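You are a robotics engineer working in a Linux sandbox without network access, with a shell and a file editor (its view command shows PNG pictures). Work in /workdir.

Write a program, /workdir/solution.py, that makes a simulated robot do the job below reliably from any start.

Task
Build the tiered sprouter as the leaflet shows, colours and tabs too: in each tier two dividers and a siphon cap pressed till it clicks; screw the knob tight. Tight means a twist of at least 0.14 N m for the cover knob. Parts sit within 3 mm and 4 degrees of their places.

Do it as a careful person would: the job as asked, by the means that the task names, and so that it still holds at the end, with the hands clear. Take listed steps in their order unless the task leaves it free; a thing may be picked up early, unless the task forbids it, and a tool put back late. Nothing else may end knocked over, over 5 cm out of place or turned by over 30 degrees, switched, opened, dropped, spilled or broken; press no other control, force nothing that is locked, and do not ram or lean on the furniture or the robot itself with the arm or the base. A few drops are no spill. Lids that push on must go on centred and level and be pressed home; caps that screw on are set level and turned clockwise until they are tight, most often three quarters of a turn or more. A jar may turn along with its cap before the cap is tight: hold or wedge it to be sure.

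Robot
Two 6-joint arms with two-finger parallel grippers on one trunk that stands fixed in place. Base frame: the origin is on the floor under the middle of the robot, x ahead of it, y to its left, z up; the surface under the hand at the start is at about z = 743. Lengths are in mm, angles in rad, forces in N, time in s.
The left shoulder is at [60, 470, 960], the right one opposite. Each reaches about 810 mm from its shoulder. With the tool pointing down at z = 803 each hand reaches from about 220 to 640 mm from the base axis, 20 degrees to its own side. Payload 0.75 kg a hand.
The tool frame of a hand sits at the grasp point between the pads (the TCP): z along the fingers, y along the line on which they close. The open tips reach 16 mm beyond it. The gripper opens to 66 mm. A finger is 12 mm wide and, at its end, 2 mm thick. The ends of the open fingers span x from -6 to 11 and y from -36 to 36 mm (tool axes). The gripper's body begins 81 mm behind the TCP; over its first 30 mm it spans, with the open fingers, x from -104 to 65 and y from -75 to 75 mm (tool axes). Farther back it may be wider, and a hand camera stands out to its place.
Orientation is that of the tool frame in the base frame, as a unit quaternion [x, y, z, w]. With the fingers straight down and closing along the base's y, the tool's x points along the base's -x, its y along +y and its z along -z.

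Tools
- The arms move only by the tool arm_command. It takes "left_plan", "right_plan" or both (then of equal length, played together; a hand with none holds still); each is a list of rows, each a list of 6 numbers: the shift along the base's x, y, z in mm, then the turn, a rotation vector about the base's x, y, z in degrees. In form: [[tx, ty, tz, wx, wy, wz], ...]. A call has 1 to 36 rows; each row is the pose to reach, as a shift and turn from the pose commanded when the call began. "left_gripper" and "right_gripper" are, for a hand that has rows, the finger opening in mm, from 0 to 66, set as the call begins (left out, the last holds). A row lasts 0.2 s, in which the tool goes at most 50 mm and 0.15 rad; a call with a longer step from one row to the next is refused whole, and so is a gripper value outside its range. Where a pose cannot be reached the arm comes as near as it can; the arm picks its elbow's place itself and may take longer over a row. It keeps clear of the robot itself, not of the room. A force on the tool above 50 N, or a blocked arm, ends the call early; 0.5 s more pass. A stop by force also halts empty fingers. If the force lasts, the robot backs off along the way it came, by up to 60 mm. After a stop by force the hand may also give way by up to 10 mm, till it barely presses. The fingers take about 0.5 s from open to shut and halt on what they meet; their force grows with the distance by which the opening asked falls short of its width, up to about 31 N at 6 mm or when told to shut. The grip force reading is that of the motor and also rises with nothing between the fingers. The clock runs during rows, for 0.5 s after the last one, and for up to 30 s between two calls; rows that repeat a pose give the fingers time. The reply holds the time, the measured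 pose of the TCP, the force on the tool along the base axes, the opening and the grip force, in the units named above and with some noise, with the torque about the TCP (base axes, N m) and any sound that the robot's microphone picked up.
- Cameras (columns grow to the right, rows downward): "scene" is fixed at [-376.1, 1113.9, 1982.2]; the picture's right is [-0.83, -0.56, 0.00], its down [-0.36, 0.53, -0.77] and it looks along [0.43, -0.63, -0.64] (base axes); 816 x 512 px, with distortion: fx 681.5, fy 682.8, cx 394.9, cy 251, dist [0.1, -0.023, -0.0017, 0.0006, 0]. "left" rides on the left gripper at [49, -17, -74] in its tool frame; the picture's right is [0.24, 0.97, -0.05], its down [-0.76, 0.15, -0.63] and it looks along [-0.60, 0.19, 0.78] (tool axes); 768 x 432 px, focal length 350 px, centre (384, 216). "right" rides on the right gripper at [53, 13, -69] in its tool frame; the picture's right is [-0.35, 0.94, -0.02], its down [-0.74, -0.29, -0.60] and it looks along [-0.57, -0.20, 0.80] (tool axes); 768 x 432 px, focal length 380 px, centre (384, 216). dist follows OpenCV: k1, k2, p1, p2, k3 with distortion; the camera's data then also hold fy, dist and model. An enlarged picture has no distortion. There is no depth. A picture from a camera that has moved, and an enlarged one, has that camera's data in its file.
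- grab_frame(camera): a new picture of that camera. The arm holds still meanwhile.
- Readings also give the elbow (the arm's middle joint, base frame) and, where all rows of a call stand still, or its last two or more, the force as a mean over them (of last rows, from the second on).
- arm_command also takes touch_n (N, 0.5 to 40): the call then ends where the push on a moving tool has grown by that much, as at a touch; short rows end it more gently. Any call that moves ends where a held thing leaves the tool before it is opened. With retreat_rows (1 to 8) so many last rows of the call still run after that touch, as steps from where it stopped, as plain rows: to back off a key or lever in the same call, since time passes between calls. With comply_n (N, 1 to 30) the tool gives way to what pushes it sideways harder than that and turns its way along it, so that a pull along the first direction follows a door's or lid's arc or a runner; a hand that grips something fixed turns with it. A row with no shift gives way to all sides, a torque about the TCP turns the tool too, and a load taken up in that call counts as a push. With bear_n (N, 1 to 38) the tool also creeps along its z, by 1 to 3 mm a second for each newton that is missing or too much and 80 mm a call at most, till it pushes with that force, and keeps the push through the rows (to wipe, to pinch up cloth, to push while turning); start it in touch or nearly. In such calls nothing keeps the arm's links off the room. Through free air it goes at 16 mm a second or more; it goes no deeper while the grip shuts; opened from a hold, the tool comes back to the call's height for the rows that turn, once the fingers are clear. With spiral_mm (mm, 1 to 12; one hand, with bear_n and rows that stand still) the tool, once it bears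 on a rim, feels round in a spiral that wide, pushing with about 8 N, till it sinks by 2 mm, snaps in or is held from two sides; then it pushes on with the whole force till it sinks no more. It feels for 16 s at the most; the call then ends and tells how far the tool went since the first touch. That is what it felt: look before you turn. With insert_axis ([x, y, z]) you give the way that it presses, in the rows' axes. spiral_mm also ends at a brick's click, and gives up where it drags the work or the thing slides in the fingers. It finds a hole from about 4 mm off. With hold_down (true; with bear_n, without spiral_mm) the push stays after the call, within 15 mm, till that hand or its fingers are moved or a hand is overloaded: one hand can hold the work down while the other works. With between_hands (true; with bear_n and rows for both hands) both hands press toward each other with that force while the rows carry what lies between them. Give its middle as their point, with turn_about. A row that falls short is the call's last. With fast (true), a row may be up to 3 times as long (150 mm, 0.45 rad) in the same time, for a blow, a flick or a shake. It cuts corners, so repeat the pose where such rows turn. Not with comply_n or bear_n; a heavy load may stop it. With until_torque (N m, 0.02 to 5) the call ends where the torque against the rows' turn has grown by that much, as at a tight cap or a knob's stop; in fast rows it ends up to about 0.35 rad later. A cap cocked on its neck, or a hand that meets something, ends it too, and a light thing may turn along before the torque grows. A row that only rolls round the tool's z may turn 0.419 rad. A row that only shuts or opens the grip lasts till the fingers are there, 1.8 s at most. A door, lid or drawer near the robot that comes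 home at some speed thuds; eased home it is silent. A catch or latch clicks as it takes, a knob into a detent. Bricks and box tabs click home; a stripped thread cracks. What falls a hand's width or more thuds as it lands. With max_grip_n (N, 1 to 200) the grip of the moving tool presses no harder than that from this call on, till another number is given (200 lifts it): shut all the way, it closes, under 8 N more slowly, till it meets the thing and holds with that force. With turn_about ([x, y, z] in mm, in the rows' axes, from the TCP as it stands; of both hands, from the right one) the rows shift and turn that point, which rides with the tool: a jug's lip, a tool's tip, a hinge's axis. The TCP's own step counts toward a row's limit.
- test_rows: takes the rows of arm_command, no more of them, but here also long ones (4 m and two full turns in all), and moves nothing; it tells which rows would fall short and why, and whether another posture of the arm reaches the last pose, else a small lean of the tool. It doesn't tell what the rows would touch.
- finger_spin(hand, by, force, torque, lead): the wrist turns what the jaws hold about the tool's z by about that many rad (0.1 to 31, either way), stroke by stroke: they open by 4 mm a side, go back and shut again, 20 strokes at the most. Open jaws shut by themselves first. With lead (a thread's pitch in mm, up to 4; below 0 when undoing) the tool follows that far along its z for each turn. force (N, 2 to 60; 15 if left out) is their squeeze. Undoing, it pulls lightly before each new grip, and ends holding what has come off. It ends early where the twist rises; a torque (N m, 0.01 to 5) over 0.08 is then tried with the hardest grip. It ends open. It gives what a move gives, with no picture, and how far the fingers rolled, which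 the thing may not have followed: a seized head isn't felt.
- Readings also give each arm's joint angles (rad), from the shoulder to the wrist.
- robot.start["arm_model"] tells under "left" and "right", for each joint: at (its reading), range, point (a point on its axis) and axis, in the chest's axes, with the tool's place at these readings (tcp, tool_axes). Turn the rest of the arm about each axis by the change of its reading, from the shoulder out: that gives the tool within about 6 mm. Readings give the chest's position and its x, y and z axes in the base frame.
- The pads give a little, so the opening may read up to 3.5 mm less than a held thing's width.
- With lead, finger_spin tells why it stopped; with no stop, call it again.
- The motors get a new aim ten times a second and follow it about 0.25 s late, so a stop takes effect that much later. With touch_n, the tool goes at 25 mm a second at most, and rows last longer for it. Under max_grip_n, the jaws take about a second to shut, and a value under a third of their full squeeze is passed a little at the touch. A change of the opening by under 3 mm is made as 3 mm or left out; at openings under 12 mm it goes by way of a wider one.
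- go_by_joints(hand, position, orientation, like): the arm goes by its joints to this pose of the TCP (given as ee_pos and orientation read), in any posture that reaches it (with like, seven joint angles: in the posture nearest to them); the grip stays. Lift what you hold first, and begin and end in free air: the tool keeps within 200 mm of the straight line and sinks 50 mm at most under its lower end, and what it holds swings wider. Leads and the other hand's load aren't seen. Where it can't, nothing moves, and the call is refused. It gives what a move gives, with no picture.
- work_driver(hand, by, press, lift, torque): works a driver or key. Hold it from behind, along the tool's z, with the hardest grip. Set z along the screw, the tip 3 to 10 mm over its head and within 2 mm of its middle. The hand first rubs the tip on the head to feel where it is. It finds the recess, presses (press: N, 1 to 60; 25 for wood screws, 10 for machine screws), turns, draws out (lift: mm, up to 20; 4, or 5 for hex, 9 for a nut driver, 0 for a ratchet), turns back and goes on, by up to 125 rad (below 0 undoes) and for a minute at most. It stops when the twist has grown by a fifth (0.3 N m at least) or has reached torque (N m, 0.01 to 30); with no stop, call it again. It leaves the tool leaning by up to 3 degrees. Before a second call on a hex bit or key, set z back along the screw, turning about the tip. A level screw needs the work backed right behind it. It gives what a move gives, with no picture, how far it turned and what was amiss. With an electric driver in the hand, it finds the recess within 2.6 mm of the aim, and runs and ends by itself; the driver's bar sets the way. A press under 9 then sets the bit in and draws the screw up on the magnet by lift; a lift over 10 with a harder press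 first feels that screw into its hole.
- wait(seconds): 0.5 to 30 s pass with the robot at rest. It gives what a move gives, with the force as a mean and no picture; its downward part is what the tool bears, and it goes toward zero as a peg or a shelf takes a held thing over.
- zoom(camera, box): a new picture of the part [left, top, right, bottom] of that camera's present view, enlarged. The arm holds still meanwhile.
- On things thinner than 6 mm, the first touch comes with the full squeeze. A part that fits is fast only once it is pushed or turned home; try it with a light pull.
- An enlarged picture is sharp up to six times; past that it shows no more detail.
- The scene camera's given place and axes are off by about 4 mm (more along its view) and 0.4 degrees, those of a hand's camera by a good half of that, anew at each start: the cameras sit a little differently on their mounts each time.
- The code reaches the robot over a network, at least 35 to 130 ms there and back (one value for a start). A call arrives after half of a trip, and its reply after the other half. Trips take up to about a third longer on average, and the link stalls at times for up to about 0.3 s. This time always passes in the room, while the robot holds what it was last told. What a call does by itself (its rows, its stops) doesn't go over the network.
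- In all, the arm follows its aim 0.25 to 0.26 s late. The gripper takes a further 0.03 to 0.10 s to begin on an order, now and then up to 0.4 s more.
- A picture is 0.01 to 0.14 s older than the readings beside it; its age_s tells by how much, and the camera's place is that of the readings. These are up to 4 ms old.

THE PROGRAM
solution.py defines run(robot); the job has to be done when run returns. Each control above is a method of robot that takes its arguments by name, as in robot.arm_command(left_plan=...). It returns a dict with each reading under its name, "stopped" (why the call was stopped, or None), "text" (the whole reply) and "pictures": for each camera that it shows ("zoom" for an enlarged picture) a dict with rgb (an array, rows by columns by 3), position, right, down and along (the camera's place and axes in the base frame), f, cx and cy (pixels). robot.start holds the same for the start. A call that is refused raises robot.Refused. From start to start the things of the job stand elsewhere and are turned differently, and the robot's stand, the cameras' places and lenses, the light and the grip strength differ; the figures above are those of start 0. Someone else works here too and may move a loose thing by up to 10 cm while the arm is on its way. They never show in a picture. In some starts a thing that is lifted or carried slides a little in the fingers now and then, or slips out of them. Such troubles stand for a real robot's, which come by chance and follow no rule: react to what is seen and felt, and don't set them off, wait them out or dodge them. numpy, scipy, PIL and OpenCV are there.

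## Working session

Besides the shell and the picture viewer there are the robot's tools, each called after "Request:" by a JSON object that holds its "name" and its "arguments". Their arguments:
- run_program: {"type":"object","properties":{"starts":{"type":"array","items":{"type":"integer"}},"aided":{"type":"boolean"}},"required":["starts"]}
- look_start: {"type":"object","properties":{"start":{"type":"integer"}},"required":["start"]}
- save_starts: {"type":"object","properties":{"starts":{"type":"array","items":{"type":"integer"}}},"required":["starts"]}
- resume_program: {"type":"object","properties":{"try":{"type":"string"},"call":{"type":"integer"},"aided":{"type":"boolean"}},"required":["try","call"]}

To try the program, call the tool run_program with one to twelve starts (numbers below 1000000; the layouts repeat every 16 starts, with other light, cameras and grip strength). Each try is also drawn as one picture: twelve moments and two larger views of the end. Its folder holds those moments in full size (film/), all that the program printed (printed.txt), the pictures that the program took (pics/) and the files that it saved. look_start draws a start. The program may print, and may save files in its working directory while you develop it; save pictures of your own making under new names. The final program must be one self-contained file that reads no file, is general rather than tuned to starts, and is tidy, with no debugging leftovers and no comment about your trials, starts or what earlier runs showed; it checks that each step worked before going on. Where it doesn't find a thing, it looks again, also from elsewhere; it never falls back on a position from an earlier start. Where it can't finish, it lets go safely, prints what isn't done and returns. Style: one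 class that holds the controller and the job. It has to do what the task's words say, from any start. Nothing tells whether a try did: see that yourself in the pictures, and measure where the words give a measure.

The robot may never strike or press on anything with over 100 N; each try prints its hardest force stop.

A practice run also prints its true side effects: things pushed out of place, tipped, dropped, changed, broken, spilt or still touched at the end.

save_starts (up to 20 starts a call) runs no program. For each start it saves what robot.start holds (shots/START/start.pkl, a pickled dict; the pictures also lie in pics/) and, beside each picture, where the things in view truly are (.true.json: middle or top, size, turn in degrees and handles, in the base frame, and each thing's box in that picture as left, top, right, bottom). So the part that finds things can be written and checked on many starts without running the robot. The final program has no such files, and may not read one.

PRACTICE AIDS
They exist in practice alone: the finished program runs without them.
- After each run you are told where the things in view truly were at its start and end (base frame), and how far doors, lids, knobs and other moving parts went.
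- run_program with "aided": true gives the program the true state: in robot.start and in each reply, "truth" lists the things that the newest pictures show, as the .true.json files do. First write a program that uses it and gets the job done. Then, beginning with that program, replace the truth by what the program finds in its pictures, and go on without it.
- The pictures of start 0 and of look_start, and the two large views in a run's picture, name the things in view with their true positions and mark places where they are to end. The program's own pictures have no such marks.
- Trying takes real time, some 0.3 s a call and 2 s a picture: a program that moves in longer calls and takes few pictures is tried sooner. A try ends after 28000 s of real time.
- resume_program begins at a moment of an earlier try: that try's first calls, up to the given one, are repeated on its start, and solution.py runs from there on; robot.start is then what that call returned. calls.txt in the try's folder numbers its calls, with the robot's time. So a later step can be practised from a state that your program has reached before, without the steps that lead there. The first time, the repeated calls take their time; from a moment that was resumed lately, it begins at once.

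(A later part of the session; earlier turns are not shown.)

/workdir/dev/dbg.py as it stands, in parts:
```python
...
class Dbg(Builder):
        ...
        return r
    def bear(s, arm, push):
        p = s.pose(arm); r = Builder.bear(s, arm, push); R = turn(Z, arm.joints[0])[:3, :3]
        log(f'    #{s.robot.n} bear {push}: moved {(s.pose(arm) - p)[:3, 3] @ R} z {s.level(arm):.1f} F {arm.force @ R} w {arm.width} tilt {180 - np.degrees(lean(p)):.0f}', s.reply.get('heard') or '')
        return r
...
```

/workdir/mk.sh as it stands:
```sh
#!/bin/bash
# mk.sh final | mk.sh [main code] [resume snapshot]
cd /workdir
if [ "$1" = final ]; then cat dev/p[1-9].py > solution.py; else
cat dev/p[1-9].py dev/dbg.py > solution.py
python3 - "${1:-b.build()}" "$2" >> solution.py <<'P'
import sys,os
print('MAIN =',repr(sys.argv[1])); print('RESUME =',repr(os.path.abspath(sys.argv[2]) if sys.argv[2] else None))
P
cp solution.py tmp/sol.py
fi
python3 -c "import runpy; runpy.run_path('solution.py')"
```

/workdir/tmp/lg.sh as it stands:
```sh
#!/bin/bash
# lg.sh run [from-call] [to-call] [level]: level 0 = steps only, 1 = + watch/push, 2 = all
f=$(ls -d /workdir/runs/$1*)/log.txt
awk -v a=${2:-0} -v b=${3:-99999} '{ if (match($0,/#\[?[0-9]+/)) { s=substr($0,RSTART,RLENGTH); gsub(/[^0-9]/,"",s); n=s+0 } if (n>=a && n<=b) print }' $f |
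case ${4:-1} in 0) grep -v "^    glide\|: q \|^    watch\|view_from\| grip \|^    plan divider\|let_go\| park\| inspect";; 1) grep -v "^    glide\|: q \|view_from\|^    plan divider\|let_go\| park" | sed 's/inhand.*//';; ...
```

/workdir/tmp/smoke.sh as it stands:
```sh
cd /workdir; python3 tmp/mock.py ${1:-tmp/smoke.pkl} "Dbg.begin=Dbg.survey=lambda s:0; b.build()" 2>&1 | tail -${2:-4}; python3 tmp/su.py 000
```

```bash
cd /workdir; timeout 500 bash tmp/smoke.sh; ./mk.sh; rm -f runs/0[0-3]*/snap/[0-9]*.pkl
```

```text
  File "/workdir/tmp/sol.py", line 1738, in tighten
    self.bear(arm, arm.force[Z] + more, 0)
    ~~~~~~~~~^^^^^^^^^^^^^^^^^^^^^^^^^^^^^
TypeError: Dbg.bear() takes 3 positional arguments but 4 were given
000/ 0 Bps |25 Tp:. |51 Dp:.:. |85 Dp:.:. |119 Crpsrpsp:. |174 Tp:. |201 Dp:.:. |235 Dp:.:. |269 Crpsrpsp:. |325 Tp:. |352 Dp:.:. |386 Dp:.:. |420 Crpsp:. |460 Vp:. |487 Kp:.kot
```

```bash
cd /workdir; sed -i 's/def bear(s, arm, push):/def bear(s, arm, push, *a):/; s/Builder.bear(s, arm, push)/Builder.bear(s, arm, push, *a)/; s/bear {push}:/bear {push:.0f}:/' dev/dbg.py; timeout 500 bash tmp/smoke.sh; ./mk.sh
```

```text
  File "/workdir/tmp/sol.py", line 1738, in tighten
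    self.bear(arm, arm.force[Z] + more, 0)
    ~~~~~~~~~^^^^^^^^^^^^^^^^^^^^^^^^^^^^^
TypeError: Dbg.bear() takes 3 positional arguments but 4 were given
000/ 0 Bps |25 Tp:. |51 Dp:.:. |85 Dp:.:. |119 Crpsrpsp:. |174 Tp:. |201 Dp:.:. |235 Dp:.:. |269 Crpsrpsp:. |325 Tp:. |352 Dp:.:. |386 Dp:.:. |420 Crpsp:. |460 Vp:. |487 Kp:.kot
```

Request:
{"name": "run_program", "arguments": {"starts": [33,40,43,44,48,49,50,52,53,54,61,62], "aided": true}}

```text
start 33: the program ran to its end; ended at 200 s after 88 calls; force stops 0; side effects: none; picture: runs/042_start33/film.png
truly, at the start (base frame, mm): sprouter base middle [415.0, -53.0, 753.0], turned 83.0 degrees; green tier middle [520.0, -262.0, 761.0], turned -85.0 degrees; bed divider middle [350.0, -413.0, 752.0], turned 71.0 degrees; bed divider middle [343.0, -463.0, 752.0], turned -95.0 degrees; yellow tier middle [370.0, -260.0, 761.0], turned 99.0 degrees; bed divider middle [350.0, -488.0, 752.0], turned 90.0 degrees; bed divider middle [493.0, -406.0, 752.0], turned 81.0 degrees; orange tier middle [365.0, 166.0, 760.0], turned 81.0 degrees; bed divider middle [526.0, -433.0, 752.0], turned 87.0 degrees; bed divider middle [523.0, -475.0, 752.0], turned 93.0 degrees; sprouter cover middle [507.0, 146.0, 755.0], turned -89.0 degrees; siphon cap middle [591.0, 253.0, 747.0], turned -144.0 degrees; siphon cap middle [563.0, 370.0, 739.0], turned -150.0 degrees; siphon cap middle [304.0, 371.0, 739.0], turned 166.0 degrees; cover knob middle [420.0, 372.0, 749.0], turned -33.0 degrees; divider board middle [428.0, -344.0, 741.0], turned -90.0 degrees
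truly, at the end (base frame, mm): sprouter base middle [415.0, -53.0, 753.0], turned 83.0 degrees; green tier middle [520.0, -262.0, 761.0], turned -85.0 degrees; bed divider middle [350.0, -413.0, 752.0], turned 71.0 degrees; bed divider middle [343.0, -463.0, 752.0], turned -95.0 degrees; yellow tier middle [370.0, -260.0, 761.0], turned 99.0 degrees; bed divider middle [350.0, -488.0, 752.0], turned 90.0 degrees; bed divider middle [493.0, -406.0, 752.0], turned 81.0 degrees; orange tier middle [365.0, 166.0, 760.0], turned 81.0 degrees; bed divider middle [526.0, -433.0, 752.0], turned 87.0 degrees; bed divider middle [523.0, -475.0, 752.0], turned 93.0 degrees; sprouter cover middle [507.0, 146.0, 755.0], turned -89.0 degrees; siphon cap middle [591.0, 253.0, 747.0], turned -144.0 degrees; siphon cap middle [563.0, 370.0, 739.0], turned -150.0 degrees; siphon cap middle [304.0, 371.0, 739.0], turned 166.0 degrees; cover knob middle [420.0, 372.0, 749.0], turned -33.0 degrees; divider board middle [428.0, -344.0, 741.0], turned -90.0 degrees
Stopped: the base was not found. Not fitted: green tier, yellow tier, orange tier, cover, base, divider 1, divider 2, divider 3, divider 4, divider 5, divider 6, siphon cap 1, siphon cap 2, siphon cap 3, knob.

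start 40: the program ran to its end; ended at 1262 s after 972 calls; force stops 0; side effects: none; picture: runs/042_start40/film.png
truly, at the start (base frame, mm): sprouter base middle [509.0, 31.0, 763.0], turned 21.0 degrees; green tier middle [526.0, 322.0, 770.0], turned 98.0 degrees; bed divider middle [373.0, -322.0, 762.0], turned 94.0 degrees; bed divider middle [376.0, -358.0, 762.0], turned 109.0 degrees; yellow tier middle [516.0, -154.0, 771.0], turned 97.0 degrees; bed divider middle [366.0, -392.0, 762.0], turned 99.0 degrees; bed divider middle [495.0, -319.0, 762.0], turned -74.0 degrees; orange tier middle [362.0, -185.0, 771.0], turned 92.0 degrees; bed divider middle [510.0, -356.0, 762.0], turned 116.0 degrees; bed divider middle [513.0, -380.0, 762.0], turned 121.0 degrees; sprouter cover middle [393.0, 288.0, 765.0], turned 99.0 degrees; siphon cap middle [606.0, 294.0, 758.0], turned -28.0 degrees; siphon cap middle [616.0, 489.0, 750.0], turned -48.0 degrees; siphon cap middle [313.0, 307.0, 758.0], turned 77.0 degrees; cover knob middle [314.0, 396.0, 759.0], turned 161.0 degrees; divider board middle [442.0, -249.0, 751.0], turned -86.0 degrees
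truly, at the end (base frame, mm): sprouter base middle [363.0, 41.0, 763.0], turned -25.0 degrees; green tier middle [371.0, 37.0, 800.0], turned -25.0 degrees; yellow tier middle [354.0, 44.0, 835.0], turned 155.0 degrees; bed divider middle [367.0, -392.0, 762.0], turned 99.0 degrees; bed divider middle [384.0, 29.0, 835.0], turned -25.0 degrees; orange tier middle [362.0, -184.0, 771.0], turned 92.0 degrees; bed divider middle [511.0, -355.0, 762.0], turned 116.0 degrees; bed divider middle [514.0, -380.0, 762.0], turned 121.0 degrees; sprouter cover middle [393.0, 288.0, 765.0], turned 99.0 degrees; siphon cap middle [629.0, 289.0, 750.0], turned -16.0 degrees; siphon cap middle [616.0, 489.0, 750.0], turned -48.0 degrees; cover knob middle [314.0, 396.0, 759.0], turned 161.0 degrees; siphon board middle [446.0, 348.0, 745.0], turned -83.0 degrees; divider board middle [443.0, -248.0, 751.0], turned -86.0 degrees
Stopped: the divider 3 does not go in. Not fitted: orange tier, cover, divider 1, divider 2, divider 3, siphon cap 2, siphon cap 3, knob.

start 43: the program ran to its end; ended at 1357 s after 926 calls; force stops 0; side effects: none; picture: runs/042_start43/film.png
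truly, at the start (base frame, mm): sprouter base middle [401.0, 53.0, 765.0], turned 72.0 degrees; green tier middle [484.0, 267.0, 773.0], turned -90.0 degrees; bed divider middle [334.0, -354.0, 764.0], turned 78.0 degrees; bed divider middle [357.0, -405.0, 764.0], turned -110.0 degrees; yellow tier middle [501.0, -263.0, 772.0], turned -81.0 degrees; bed divider middle [357.0, -438.0, 764.0], turned 89.0 degrees; bed divider middle [497.0, -372.0, 764.0], turned 103.0 degrees; orange tier middle [373.0, -263.0, 772.0], turned -83.0 degrees; bed divider middle [475.0, -417.0, 764.0], turned 108.0 degrees; bed divider middle [516.0, -433.0, 764.0], turned 96.0 degrees; sprouter cover middle [345.0, 266.0, 768.0], turned 89.0 degrees; siphon cap middle [609.0, 308.0, 753.0], turned -32.0 degrees; siphon cap middle [485.0, 447.0, 761.0], turned -102.0 degrees; siphon cap middle [353.0, 424.0, 761.0], turned -85.0 degrees; cover knob middle [292.0, 391.0, 763.0], turned 69.0 degrees; siphon board middle [411.0, 328.0, 749.0], turned -89.0 degrees
truly, at the end (base frame, mm): sprouter base middle [341.0, 43.0, 765.0], turned 148.0 degrees; green tier middle [333.0, 48.0, 799.0], turned 148.0 degrees; yellow tier middle [348.0, 38.0, 832.0], turned -33.0 degrees; orange tier middle [333.0, 48.0, 865.0], turned 146.0 degrees; sprouter cover middle [340.0, 44.0, 893.0], turned 146.0 degrees; cover knob middle [340.0, 44.0, 908.0], turned 116.0 degrees; siphon board middle [413.0, 328.0, 749.0], turned -89.0 degrees; divider board middle [428.0, -309.0, 754.0], turned -91.0 degrees
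The sprouter is built and its knob is tight.

start 44: the program ran to its end; ended at 1339 s after 909 calls; force stops 0; side effects: none; picture: runs/042_start44/film.png
truly, at the start (base frame, mm): sprouter base middle [378.0, 8.0, 753.0], turned 100.0 degrees; green tier middle [314.0, -238.0, 760.0], turned 100.0 degrees; bed divider middle [328.0, -353.0, 752.0], turned 91.0 degrees; bed divider middle [339.0, -374.0, 752.0], turned 94.0 degrees; yellow tier middle [453.0, 233.0, 760.0], turned -99.0 degrees; bed divider middle [319.0, -421.0, 752.0], turned 111.0 degrees; bed divider middle [460.0, -328.0, 752.0], turned 53.0 degrees; orange tier middle [477.0, -217.0, 760.0], turned -87.0 degrees; bed divider middle [468.0, -385.0, 752.0], turned 91.0 degrees; bed divider middle [469.0, -419.0, 752.0], turned -89.0 degrees; sprouter cover middle [301.0, 251.0, 756.0], turned 83.0 degrees; siphon cap middle [512.0, 343.0, 749.0], turned -109.0 degrees; siphon cap middle [449.0, 399.0, 749.0], turned 47.0 degrees; siphon cap middle [342.0, 345.0, 749.0], turned 142.0 degrees; cover knob middle [271.0, 360.0, 750.0], turned -126.0 degrees; divider board middle [397.0, -289.0, 742.0], turned -89.0 degrees
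truly, at the end (base frame, mm): sprouter base middle [302.0, 20.0, 753.0], turned 101.0 degrees; green tier middle [299.0, 29.0, 787.0], turned 100.0 degrees; yellow tier middle [302.0, 12.0, 820.0], turned -81.0 degrees; orange tier middle [299.0, 29.0, 853.0], turned 99.0 degrees; sprouter cover middle [301.0, 21.0, 881.0], turned 99.0 degrees; cover knob middle [301.0, 21.0, 896.0], turned 72.0 degrees; siphon board middle [387.0, 285.0, 737.0], turned -97.0 degrees; divider board middle [397.0, -290.0, 742.0], turned -89.0 degrees
The sprouter is built and its knob is tight.

start 48: the program ran to its end; ended at 1323 s after 848 calls; force stops 0; side effects: none; picture: runs/042_start48/film.png
truly, at the start (base frame, mm): sprouter base middle [462.0, 69.0, 765.0], turned 125.0 degrees; green tier middle [489.0, 279.0, 772.0], turned 101.0 degrees; bed divider middle [414.0, -337.0, 764.0], turned 106.0 degrees; bed divider middle [419.0, -367.0, 764.0], turned 98.0 degrees; yellow tier middle [376.0, -219.0, 772.0], turned 115.0 degrees; bed divider middle [417.0, -414.0, 764.0], turned 99.0 degrees; bed divider middle [555.0, -329.0, 764.0], turned 99.0 degrees; orange tier middle [534.0, -190.0, 772.0], turned -73.0 degrees; bed divider middle [554.0, -377.0, 764.0], turned 105.0 degrees; bed divider middle [570.0, -401.0, 764.0], turned 101.0 degrees; sprouter cover middle [358.0, 253.0, 767.0], turned -78.0 degrees; siphon cap middle [482.0, 399.0, 760.0], turned -14.0 degrees; siphon cap middle [481.0, 463.0, 760.0], turned 129.0 degrees; siphon cap middle [340.0, 431.0, 760.0], turned -74.0 degrees; cover knob middle [285.0, 352.0, 761.0], turned -162.0 degrees; divider board middle [468.0, -269.0, 753.0], turned -81.0 degrees
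truly, at the end (base frame, mm): sprouter base middle [344.0, 39.0, 765.0], turned 152.0 degrees; green tier middle [336.0, 42.0, 800.0], turned 151.0 degrees; yellow tier middle [351.0, 34.0, 834.0], turned -29.0 degrees; orange tier middle [336.0, 42.0, 868.0], turned 150.0 degrees; sprouter cover middle [343.0, 39.0, 897.0], turned -30.0 degrees; cover knob middle [343.0, 39.0, 912.0], turned -164.0 degrees; siphon board middle [412.0, 319.0, 748.0], turned -78.0 degrees; divider board middle [468.0, -269.0, 753.0], turned -81.0 degrees
The sprouter is built and its knob is tight.

start 49: the program ran to its end; ended at 1370 s after 926 calls; force stops 0; side effects: none; picture: runs/042_start49/film.png
truly, at the start (base frame, mm): sprouter base middle [415.0, -53.0, 753.0], turned 83.0 degrees; green tier middle [520.0, -262.0, 761.0], turned -85.0 degrees; bed divider middle [350.0, -413.0, 752.0], turned 71.0 degrees; bed divider middle [343.0, -463.0, 752.0], turned -95.0 degrees; yellow tier middle [370.0, -260.0, 761.0], turned 99.0 degrees; bed divider middle [350.0, -488.0, 752.0], turned 90.0 degrees; bed divider middle [493.0, -406.0, 752.0], turned 81.0 degrees; orange tier middle [365.0, 166.0, 760.0], turned 81.0 degrees; bed divider middle [526.0, -433.0, 752.0], turned 87.0 degrees; bed divider middle [523.0, -475.0, 752.0], turned 93.0 degrees; sprouter cover middle [507.0, 146.0, 755.0], turned -89.0 degrees; siphon cap middle [591.0, 253.0, 747.0], turned -145.0 degrees; siphon cap middle [563.0, 370.0, 739.0], turned -150.0 degrees; siphon cap middle [304.0, 371.0, 739.0], turned 166.0 degrees; cover knob middle [420.0, 372.0, 749.0], turned -33.0 degrees; divider board middle [428.0, -344.0, 741.0], turned -90.0 degrees
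truly, at the end (base frame, mm): sprouter base middle [340.0, -21.0, 753.0], turned 165.0 degrees; green tier middle [329.0, -20.0, 791.0], turned 165.0 degrees; yellow tier middle [348.0, -25.0, 827.0], turned -15.0 degrees; orange tier middle [329.0, -20.0, 864.0], turned 164.0 degrees; sprouter cover middle [338.0, -22.0, 896.0], turned 164.0 degrees; cover knob middle [338.0, -22.0, 912.0], turned -46.0 degrees; divider board middle [428.0, -344.0, 741.0], turned -90.0 degrees; siphon board middle [451.0, 211.0, 735.0], turned -99.0 degrees
The sprouter is built and its knob is tight.

start 50: the program ran to its end; ended at 1452 s after 939 calls; force stops 0; side effects: none; picture: runs/042_start50/film.png
truly, at the start (base frame, mm): sprouter base middle [470.0, -48.0, 771.0], turned -127.0 degrees; green tier middle [545.0, 202.0, 778.0], turned 89.0 degrees; bed divider middle [338.0, -382.0, 770.0], turned 85.0 degrees; bed divider middle [329.0, -436.0, 770.0], turned 83.0 degrees; yellow tier middle [389.0, 207.0, 778.0], turned 88.0 degrees; bed divider middle [333.0, -472.0, 770.0], turned -117.0 degrees; bed divider middle [466.0, -419.0, 770.0], turned 93.0 degrees; orange tier middle [491.0, -285.0, 779.0], turned 73.0 degrees; bed divider middle [479.0, -454.0, 770.0], turned 83.0 degrees; bed divider middle [464.0, -505.0, 770.0], turned 85.0 degrees; sprouter cover middle [336.0, -271.0, 774.0], turned 85.0 degrees; siphon cap middle [604.0, 308.0, 765.0], turned -34.0 degrees; siphon cap middle [591.0, 350.0, 765.0], turned -24.0 degrees; siphon cap middle [471.0, 434.0, 757.0], turned -91.0 degrees; cover knob middle [335.0, 407.0, 759.0], turned -142.0 degrees; divider board middle [417.0, -341.0, 759.0], turned -97.0 degrees
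truly, at the end (base frame, mm): sprouter base middle [341.0, -25.0, 771.0], turned 180.0 degrees; green tier middle [331.0, -25.0, 808.0], turned 180.0 degrees; yellow tier middle [349.0, -25.0, 844.0], turned 0.0 degrees; orange tier middle [331.0, -25.0, 880.0], turned -180.0 degrees; sprouter cover middle [341.0, -25.0, 911.0], turned -180.0 degrees; cover knob middle [-89.0, 163.0, 56.0], turned 41.0 degrees; divider board middle [417.0, -341.0, 759.0], turned -97.0 degrees; siphon board middle [475.0, 223.0, 753.0], turned -86.0 degrees
Stopped: the knob could not be fitted. Not fitted: knob.

start 52: the program ran to its end; ended at 1293 s after 866 calls; force stops 0; side effects: none; picture: runs/042_start52/film.png
truly, at the start (base frame, mm): sprouter base middle [423.0, -43.0, 761.0], turned 167.0 degrees; green tier middle [517.0, -303.0, 769.0], turned 79.0 degrees; bed divider middle [348.0, -400.0, 760.0], turned 88.0 degrees; bed divider middle [303.0, -442.0, 760.0], turned 75.0 degrees; yellow tier middle [359.0, -287.0, 769.0], turned 79.0 degrees; bed divider middle [290.0, -494.0, 760.0], turned 78.0 degrees; bed divider middle [479.0, -420.0, 760.0], turned -111.0 degrees; orange tier middle [410.0, 179.0, 768.0], turned 99.0 degrees; bed divider middle [477.0, -483.0, 760.0], turned -96.0 degrees; bed divider middle [442.0, -526.0, 760.0], turned 74.0 degrees; sprouter cover middle [559.0, 150.0, 764.0], turned 86.0 degrees; siphon cap middle [553.0, 273.0, 756.0], turned -57.0 degrees; siphon cap middle [582.0, 337.0, 756.0], turned -56.0 degrees; siphon cap middle [347.0, 399.0, 748.0], turned 175.0 degrees; cover knob middle [419.0, 379.0, 751.0], turned 8.0 degrees; divider board middle [412.0, -362.0, 749.0], turned -105.0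 degrees
truly, at the end (base frame, mm): sprouter base middle [336.0, -20.0, 761.0], turned 153.0 degrees; green tier middle [327.0, -16.0, 798.0], turned 153.0 degrees; yellow tier middle [344.0, -25.0, 834.0], turned -28.0 degrees; orange tier middle [327.0, -16.0, 869.0], turned 152.0 degrees; sprouter cover middle [335.0, -20.0, 900.0], turned -29.0 degrees; cover knob middle [335.0, -20.0, 916.0], turned -9.0 degrees; divider board middle [412.0, -362.0, 749.0], turned -105.0 degrees; siphon board middle [497.0, 208.0, 743.0], turned -96.0 degrees
The sprouter is built and its knob is tight.

start 53: the program ran to its end; ended at 1006 s after 621 calls; force stops 0; side effects: none; picture: runs/042_start53/film.png
truly, at the start (base frame, mm): sprouter base middle [417.0, 42.0, 763.0], turned -160.0 degrees; green tier middle [525.0, -186.0, 770.0], turned 85.0 degrees; bed divider middle [358.0, -305.0, 762.0], turned 86.0 degrees; bed divider middle [383.0, -342.0, 762.0], turned 83.0 degrees; yellow tier middle [405.0, 244.0, 771.0], turned -103.0 degrees; bed divider middle [339.0, -386.0, 762.0], turned -116.0 degrees; bed divider middle [521.0, -325.0, 762.0], turned 86.0 degrees; orange tier middle [386.0, -204.0, 770.0], turned -100.0 degrees; bed divider middle [516.0, -382.0, 762.0], turned -117.0 degrees; bed divider middle [483.0, -427.0, 762.0], turned 83.0 degrees; sprouter cover middle [546.0, 252.0, 766.0], turned 72.0 degrees; siphon cap middle [656.0, 403.0, 750.0], turned 12.0 degrees; siphon cap middle [657.0, 447.0, 750.0], turned -161.0 degrees; siphon cap middle [388.0, 375.0, 758.0], turned -83.0 degrees; cover knob middle [363.0, 449.0, 760.0], turned 88.0 degrees; divider board middle [449.0, -266.0, 751.0], turned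 -100.0 degrees
truly, at the end (base frame, mm): sprouter base middle [373.0, 47.0, 763.0], turned 165.0 degrees; green tier middle [362.0, 48.0, 799.0], turned 165.0 degrees; bed divider middle [395.0, 39.0, 869.0], turned 164.0 degrees; yellow tier middle [380.0, 43.0, 834.0], turned -15.0 degrees; orange tier middle [362.0, 48.0, 869.0], turned 165.0 degrees; bed divider middle [523.0, -356.0, 757.0], turned -114.0 degrees; sprouter cover middle [547.0, 252.0, 766.0], turned 72.0 degrees; siphon cap middle [657.0, 447.0, 750.0], turned -161.0 degrees; cover knob middle [363.0, 449.0, 760.0], turned 88.0 degrees; siphon board middle [473.0, 308.0, 746.0], turned -91.0 degrees; divider board middle [449.0, -267.0, 751.0], turned -100.0 degrees
Stopped: the divider could not be fitted. Not fitted: cover, divider 2, siphon cap 2, knob.

start 54: the program ran to its end; ended at 1710 s after 1061 calls; force stops 0; side effects: none; picture: runs/042_start54/film.png
truly, at the start (base frame, mm): sprouter base middle [445.0, -31.0, 763.0], turned -75.0 degrees; green tier middle [582.0, -211.0, 771.0], turned 104.0 degrees; bed divider middle [427.0, -395.0, 762.0], turned 116.0 degrees; bed divider middle [447.0, -422.0, 762.0], turned 99.0 degrees; yellow tier middle [333.0, 130.0, 770.0], turned -67.0 degrees; bed divider middle [438.0, -465.0, 762.0], turned -60.0 degrees; bed divider middle [606.0, -340.0, 762.0], turned -67.0 degrees; orange tier middle [466.0, 209.0, 770.0], turned 114.0 degrees; bed divider middle [601.0, -399.0, 762.0], turned 99.0 degrees; bed divider middle [623.0, -426.0, 762.0], turned 100.0 degrees; sprouter cover middle [433.0, -246.0, 766.0], turned 90.0 degrees; siphon cap middle [464.0, 350.0, 757.0], turned -88.0 degrees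; siphon cap middle [459.0, 415.0, 757.0], turned -12.0 degrees; siphon cap middle [301.0, 397.0, 749.0], turned -22.0 degrees; cover knob middle [330.0, 362.0, 759.0], turned -147.0 degrees; siphon board middle [383.0, 234.0, 745.0], turned -72.0 degrees
truly, at the end (base frame, mm): sprouter base middle [337.0, -18.0, 763.0], turned -175.0 degrees; green tier middle [391.0, 1.0, 807.0], turned -147.0 degrees; bed divider middle [388.0, 5.0, 851.0], turned -137.0 degrees; yellow tier middle [415.0, 29.0, 851.0], turned 43.0 degrees; bed divider middle [606.0, -340.0, 762.0], turned -67.0 degrees; orange tier middle [425.0, 234.0, 770.0], turned 106.0 degrees; bed divider middle [623.0, -426.0, 762.0], turned 100.0 degrees; sprouter cover middle [433.0, -246.0, 766.0], turned 90.0 degrees; siphon cap middle [306.0, 416.0, 749.0], turned 70.0 degrees; cover knob middle [331.0, 387.0, 759.0], turned -149.0 degrees; siphon board middle [378.0, 256.0, 745.0], turned -75.0 degrees; divider board middle [508.0, -304.0, 751.0], turned -81.0 degrees
Stopped: the yellow tier was not found again. Not fitted: orange tier, cover, divider 2, divider 5, siphon cap 2, knob.

start 61: the program ran to its end; ended at 1250 s after 859 calls; force stops 0; side effects: none; picture: runs/042_start61/film.png
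truly, at the start (base frame, mm): sprouter base middle [445.0, -65.0, 759.0], turned -22.0 degrees; green tier middle [486.0, -264.0, 766.0], turned -79.0 degrees; bed divider middle [350.0, -395.0, 758.0], turned 86.0 degrees; bed divider middle [348.0, -425.0, 758.0], turned 93.0 degrees; yellow tier middle [520.0, 150.0, 767.0], turned 83.0 degrees; bed divider middle [313.0, -455.0, 758.0], turned 92.0 degrees; bed divider middle [464.0, -397.0, 758.0], turned 96.0 degrees; orange tier middle [353.0, -283.0, 766.0], turned 89.0 degrees; bed divider middle [489.0, -427.0, 758.0], turned 82.0 degrees; bed divider middle [451.0, -484.0, 758.0], turned 99.0 degrees; sprouter cover middle [364.0, 189.0, 762.0], turned 74.0 degrees; siphon cap middle [588.0, 313.0, 755.0], turned -179.0 degrees; siphon cap middle [553.0, 365.0, 755.0], turned 80.0 degrees; siphon cap middle [348.0, 381.0, 755.0], turned 63.0 degrees; cover knob middle [401.0, 392.0, 757.0], turned 21.0 degrees; divider board middle [411.0, -345.0, 748.0], turned -94.0 degrees
truly, at the end (base frame, mm): sprouter base middle [334.0, -4.0, 759.0], turned -18.0 degrees; green tier middle [343.0, -6.0, 792.0], turned -18.0 degrees; yellow tier middle [327.0, -2.0, 825.0], turned 162.0 degrees; orange tier middle [343.0, -7.0, 857.0], turned -18.0 degrees; sprouter cover middle [335.0, -3.0, 885.0], turned -18.0 degrees; cover knob middle [335.0, -3.0, 900.0], turned 63.0 degrees; divider board middle [411.0, -345.0, 748.0], turned -94.0 degrees; siphon board middle [462.0, 224.0, 743.0], turned -98.0 degrees
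The sprouter is built and its knob is tight.

start 62: the program ran to its end; ended at 667 s after 331 calls; force stops 0; side effects: none; picture: runs/042_start62/film.png
truly, at the start (base frame, mm): sprouter base middle [373.0, 69.0, 757.0], turned -57.0 degrees; green tier middle [274.0, 279.0, 764.0], turned 100.0 degrees; bed divider middle [400.0, -259.0, 756.0], turned -78.0 degrees; bed divider middle [406.0, -328.0, 756.0], turned 93.0 degrees; yellow tier middle [533.0, -153.0, 764.0], turned -85.0 degrees; bed divider middle [416.0, -350.0, 756.0], turned 98.0 degrees; bed divider middle [567.0, -251.0, 756.0], turned 98.0 degrees; orange tier middle [394.0, -150.0, 764.0], turned 101.0 degrees; bed divider middle [561.0, -289.0, 756.0], turned 99.0 degrees; bed divider middle [559.0, -311.0, 756.0], turned 97.0 degrees; sprouter cover middle [428.0, 306.0, 759.0], turned -35.0 degrees; siphon cap middle [453.0, 484.0, 752.0], turned -28.0 degrees; siphon cap middle [329.0, 477.0, 752.0], turned 158.0 degrees; siphon cap middle [235.0, 412.0, 752.0], turned -103.0 degrees; cover knob middle [235.0, 475.0, 753.0], turned 96.0 degrees; divider board middle [468.0, -211.0, 746.0], turned -82.0 degrees
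truly, at the end (base frame, mm): sprouter base middle [330.0, 52.0, 757.0], turned -29.0 degrees; green tier middle [274.0, 279.0, 764.0], turned 100.0 degrees; bed divider middle [400.0, -259.0, 756.0], turned -78.0 degrees; bed divider middle [406.0, -328.0, 756.0], turned 93.0 degrees; yellow tier middle [533.0, -153.0, 764.0], turned -85.0 degrees; bed divider middle [416.0, -350.0, 756.0], turned 98.0 degrees; bed divider middle [567.0, -251.0, 756.0], turned 98.0 degrees; orange tier middle [394.0, -150.0, 764.0], turned 101.0 degrees; bed divider middle [561.0, -289.0, 756.0], turned 99.0 degrees; bed divider middle [559.0, -311.0, 756.0], turned 97.0 degrees; sprouter cover middle [428.0, 306.0, 759.0], turned -35.0 degrees; siphon cap middle [453.0, 484.0, 752.0], turned -28.0 degrees; siphon cap middle [329.0, 477.0, 752.0], turned 158.0 degrees; siphon cap middle [235.0, 412.0, 752.0], turned -103.0 degrees; cover knob middle [235.0, 475.0, 753.0], turned 96.0 degrees; siphon board middle [341.0, 349.0, 740.0], turned -80.0 degrees
Stopped: the tier could not be fitted. Not fitted: green tier, yellow tier, orange tier, cover, divider 1, divider 2, divider 3, divider 4, divider 5, divider 6, siphon cap 1, siphon cap 2, siphon cap 3, knob.
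```

```bash
cd /workdir; python3 tmp/su.py 042 | cut -c1-420; grep -c DISSENT runs/042_*/log.txt | tr '\n' ' '; tmp/lg.sh 042_start33 40 62 2 | grep -i "base\|mark\|GIVE" | head -12
```

```text
042/33 46 B GIVEUP the base was not found END 88 200.4
042/40 52 Bps |87 Tp:.~ |121 Dp:.~:. |168 Dp:.:. |211 Crpsrpsp:.~ |287 Tp:. |317 Dp:.:. |361 Dp:.!!~~:.~.~~.~.!!!~.~~.~~.!~~.!~.~~.~~.~~:.!~...~.!!!~.~.!~..!.~.~:.~~.~..~.~..~....! GIVEUP the divider 3 does not go ins END 972 1261.6
042/43 50 Bps |83 Tp:. |116 Dp:.:. |162 Dp:.:. |211 Crpsp:.~ |260 Tp:(5)~.~ |368 Dp:.~:.~ |412 Dp:.:. |455 Crpsp:. |503 Tp:. |531 Dp:.:. |573 Dp:.:. |620 Crps!p:. |664 Vp:. |695 Kp:.koooooooot END 926 1356.6
042/44 88 Bps |118 Tp:. |149 Dp:.:. |190 Dp:.:. |234 Crpsp:. |281 Tp:. |313 Dp:.:. |351 Dp:.:.~ |397 Crpsrpsp:.~ |462 Tp:. |493 Dp:.:. |533 Dp:.:. |577 C?r?rpsp:. |670 Vp:. |701 Kp:.koooooot END 909 1339.2
042/48 44 Bps |77 Tp:. |105 Dp:.:.~ |148 Dp:.:.~ |193 Crpsp:.~ |248 Tp:. |284 Dp:.:.~ |325 Dp:.~:.~ |376 Crpsp:. |422 Tp!:. |454 Dp:.~:.~ |504 Dp:.~:. |544 Crpsrpsp:.~ |609 Vp:. |639 Kp:.kooooooot END 848 1322.7
042/49 44 Bps |77 Tp:.~ |109 Dp:.~:. |154 Dp:.:. |191 Crpsrpsp:.~ |264 Tp:.~ |299 Dp:.:.~ |342 Dp:.:. |382 Crpsrpsp:.~ |449 Tp:. |477 Dp:.~:.~ |517 Dp:.:. |558 Crpsrpsp:. |625 Vp:. |656 Kp:.k.k.k.k.k.ko!oooooot! END 926 1370.3
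042/50 50 Bps |82 Tp:... |133 Dp:.:. |171 Dp:.:.~ |219 Crpsrpsp:. |287 Tp:.~ |323 Dp:.~:. |362 Dp:.:. |399 Crpsrpsp:.~ |465 Tp:. |494 Dp:.:. |533 Dp:.~:.~ |576 Crpsrpsp:. |642 V!p:. |675 Kp#!LX?r?rrrrrrrrrr GIVEUP the knob could not be fitted END 939 1452.1
042/52 74 Bps |103 TpL?p:. |145 Dp:.:. |181 Dp:.:. |218 Crpsp:.~ |270 Tp:.~ |307 Dp:.~:. |350 Dp:.:. |393 Crpsp:. |441 Tp:. |470 Dp:.:. |508 Dp:.:.~ |548 Crpsrpsp:. |616 Vp:. |649 Kp:.k.kooooooot END 866 1293.3
042/53 54 Bps |88 Tp:.~ |124 Dp:.:. |165 Dp:.~:. |210 Crpsp:. |265 Tp:. |296 Dp:.~:.~ |336 Dp#!LX?p:.~:.~ |445 Crpsp:.~ |500 Tp:. |535 D?p:.:. |619 Drrrrrrrrrrrr GIVEUP the divider could not be fitted END 621 1005.9
042/54 50 Bps |82 Tp:.~ |115 Dp:.:.~ |156 Dp:.~:.~ |201 Crpsp:.~P!! |269 T!p!L?!!!p!!!!!!!!!:.!!!!!!!!!!!!!!.!!!!!!!!!!!!!!.!!!!!!!!!!!!!!.!!!!!!!!!!!!!!.!!!!!!!!!!!!!!.!!!!!!!!!!!!!!.!!!!!!!!!!!!!!.!!!!!!!!!!!!!!.!!!!!!!!!!!!!!.!!!!!!!!!!!!!!.!!!!!!!!!!!!!!!!!:.!!!!!!!!!!!!!!.!!!!!!!!!!!!!!.!!!!!!!!!!!!!!.!!!!!!!!!!!!!!.!!!!!!!!!!!!!!.!!!!!!!!!!!!!!.!!!!!!!!!!!!!!.!!!!!!!!!!!!!!.!!!!!!!!!!!!!!~.!!!!!!!!!!!!!!.!!!!!!
042/61 56 BpL?ps |100 Tp:. |129 Dp:.:. |169 Dp:.:.~ |206 Crpsp:. |254 Tp:. |288 Dp:.:. |335 Dp:.:. |371 Crpsp:.~ |418 Tp:. |445 Dp:.:. |482 Dp:.:. |523 CrpsrpsL?p:.~ |592 Vp:. |624 Kp:.k.kooooooot END 859 1250.5
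042/62 60 Bps |91 Tp!!!!!!!L?!!!!p!!!!!!!!L?!!!!p!!!!!!!!L?!!!!p!!!!!!!!L?!!!!!p!!!!!!!!L?!!!!p!!!!!!!!L?!!!p!!!!!!!!L?!!!p!!!!!!!!L?!!!p!!!!!!!!L?!!!!p!!!!!!!!L?!!!!p!!!!!!!!L?!!!p!!!!!!!!L GIVEUP the tier could not be fitted! END 331 667.3
runs/042_start33/log.txt:0 runs/042_start40/log.txt:0 runs/042_start43/log.txt:0 runs/042_start44/log.txt:0 runs/042_start48/log.txt:0 runs/042_start49/log.txt:0 runs/042_start50/log.txt:0 runs/042_start52/log.txt:0 runs/042_start53/log.txt:0 runs/042_start54/log.txt:0 runs/042_start61/log.txt:0 runs/042_start62/log.txt:0 #46 t=131 place_base
#46 t=131 inspect base
  #[48] r base: q 0.89 sc 0.80 sh 0.86 su 1 at [422. -51. 757.] err [6.9 2.3 3.6] yaw -0.3 tilt 0.1/0
  #[50] r base: q 0.83 sc 0.81 sh 0.79 su 0 at [422. -51. 757.] err [6.9 2.3 3.5] yaw -0.3 tilt 0.1/0
  #[52] r base: q 0.86 sc 0.80 sh 0.83 su 0 at [422. -51. 756.] err [6.9 2.3 3.4] yaw -0.3 tilt 0.1/0
  #[54] r base: q 0.80 sc 0.88 sh 0.73 su 1 at [422. -51. 756.] err [6.7 2.2 3.3] yaw -0.3 tilt 0.1/0
#54 t=146 inspect base
  #[56] r base: q 0.89 sc 0.80 sh 0.85 su 0 at [422. -51. 756.] err [6.7 2.2 3.4] yaw -0.3 tilt 0.1/0
  #[58] r base: q 0.88 sc 0.81 sh 0.80 su 0 at [422. -51. 756.] err [6.8 2.2 3.4] yaw -0.3 tilt 0.1/0
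  #[60] r base: q 0.86 sc 0.80 sh 0.75 su 0 at [422. -51. 756.] err [6.8 2.2 3.3] yaw -0.3 tilt 0.1/0
  #[62] r base: q 0.81 sc 0.88 sh 0.73 su 0 at [422. -51. 756.] err [6.7 2.2 3.3] yaw -0.3 tilt 0.0/0
#62 t=158 inspect base
```

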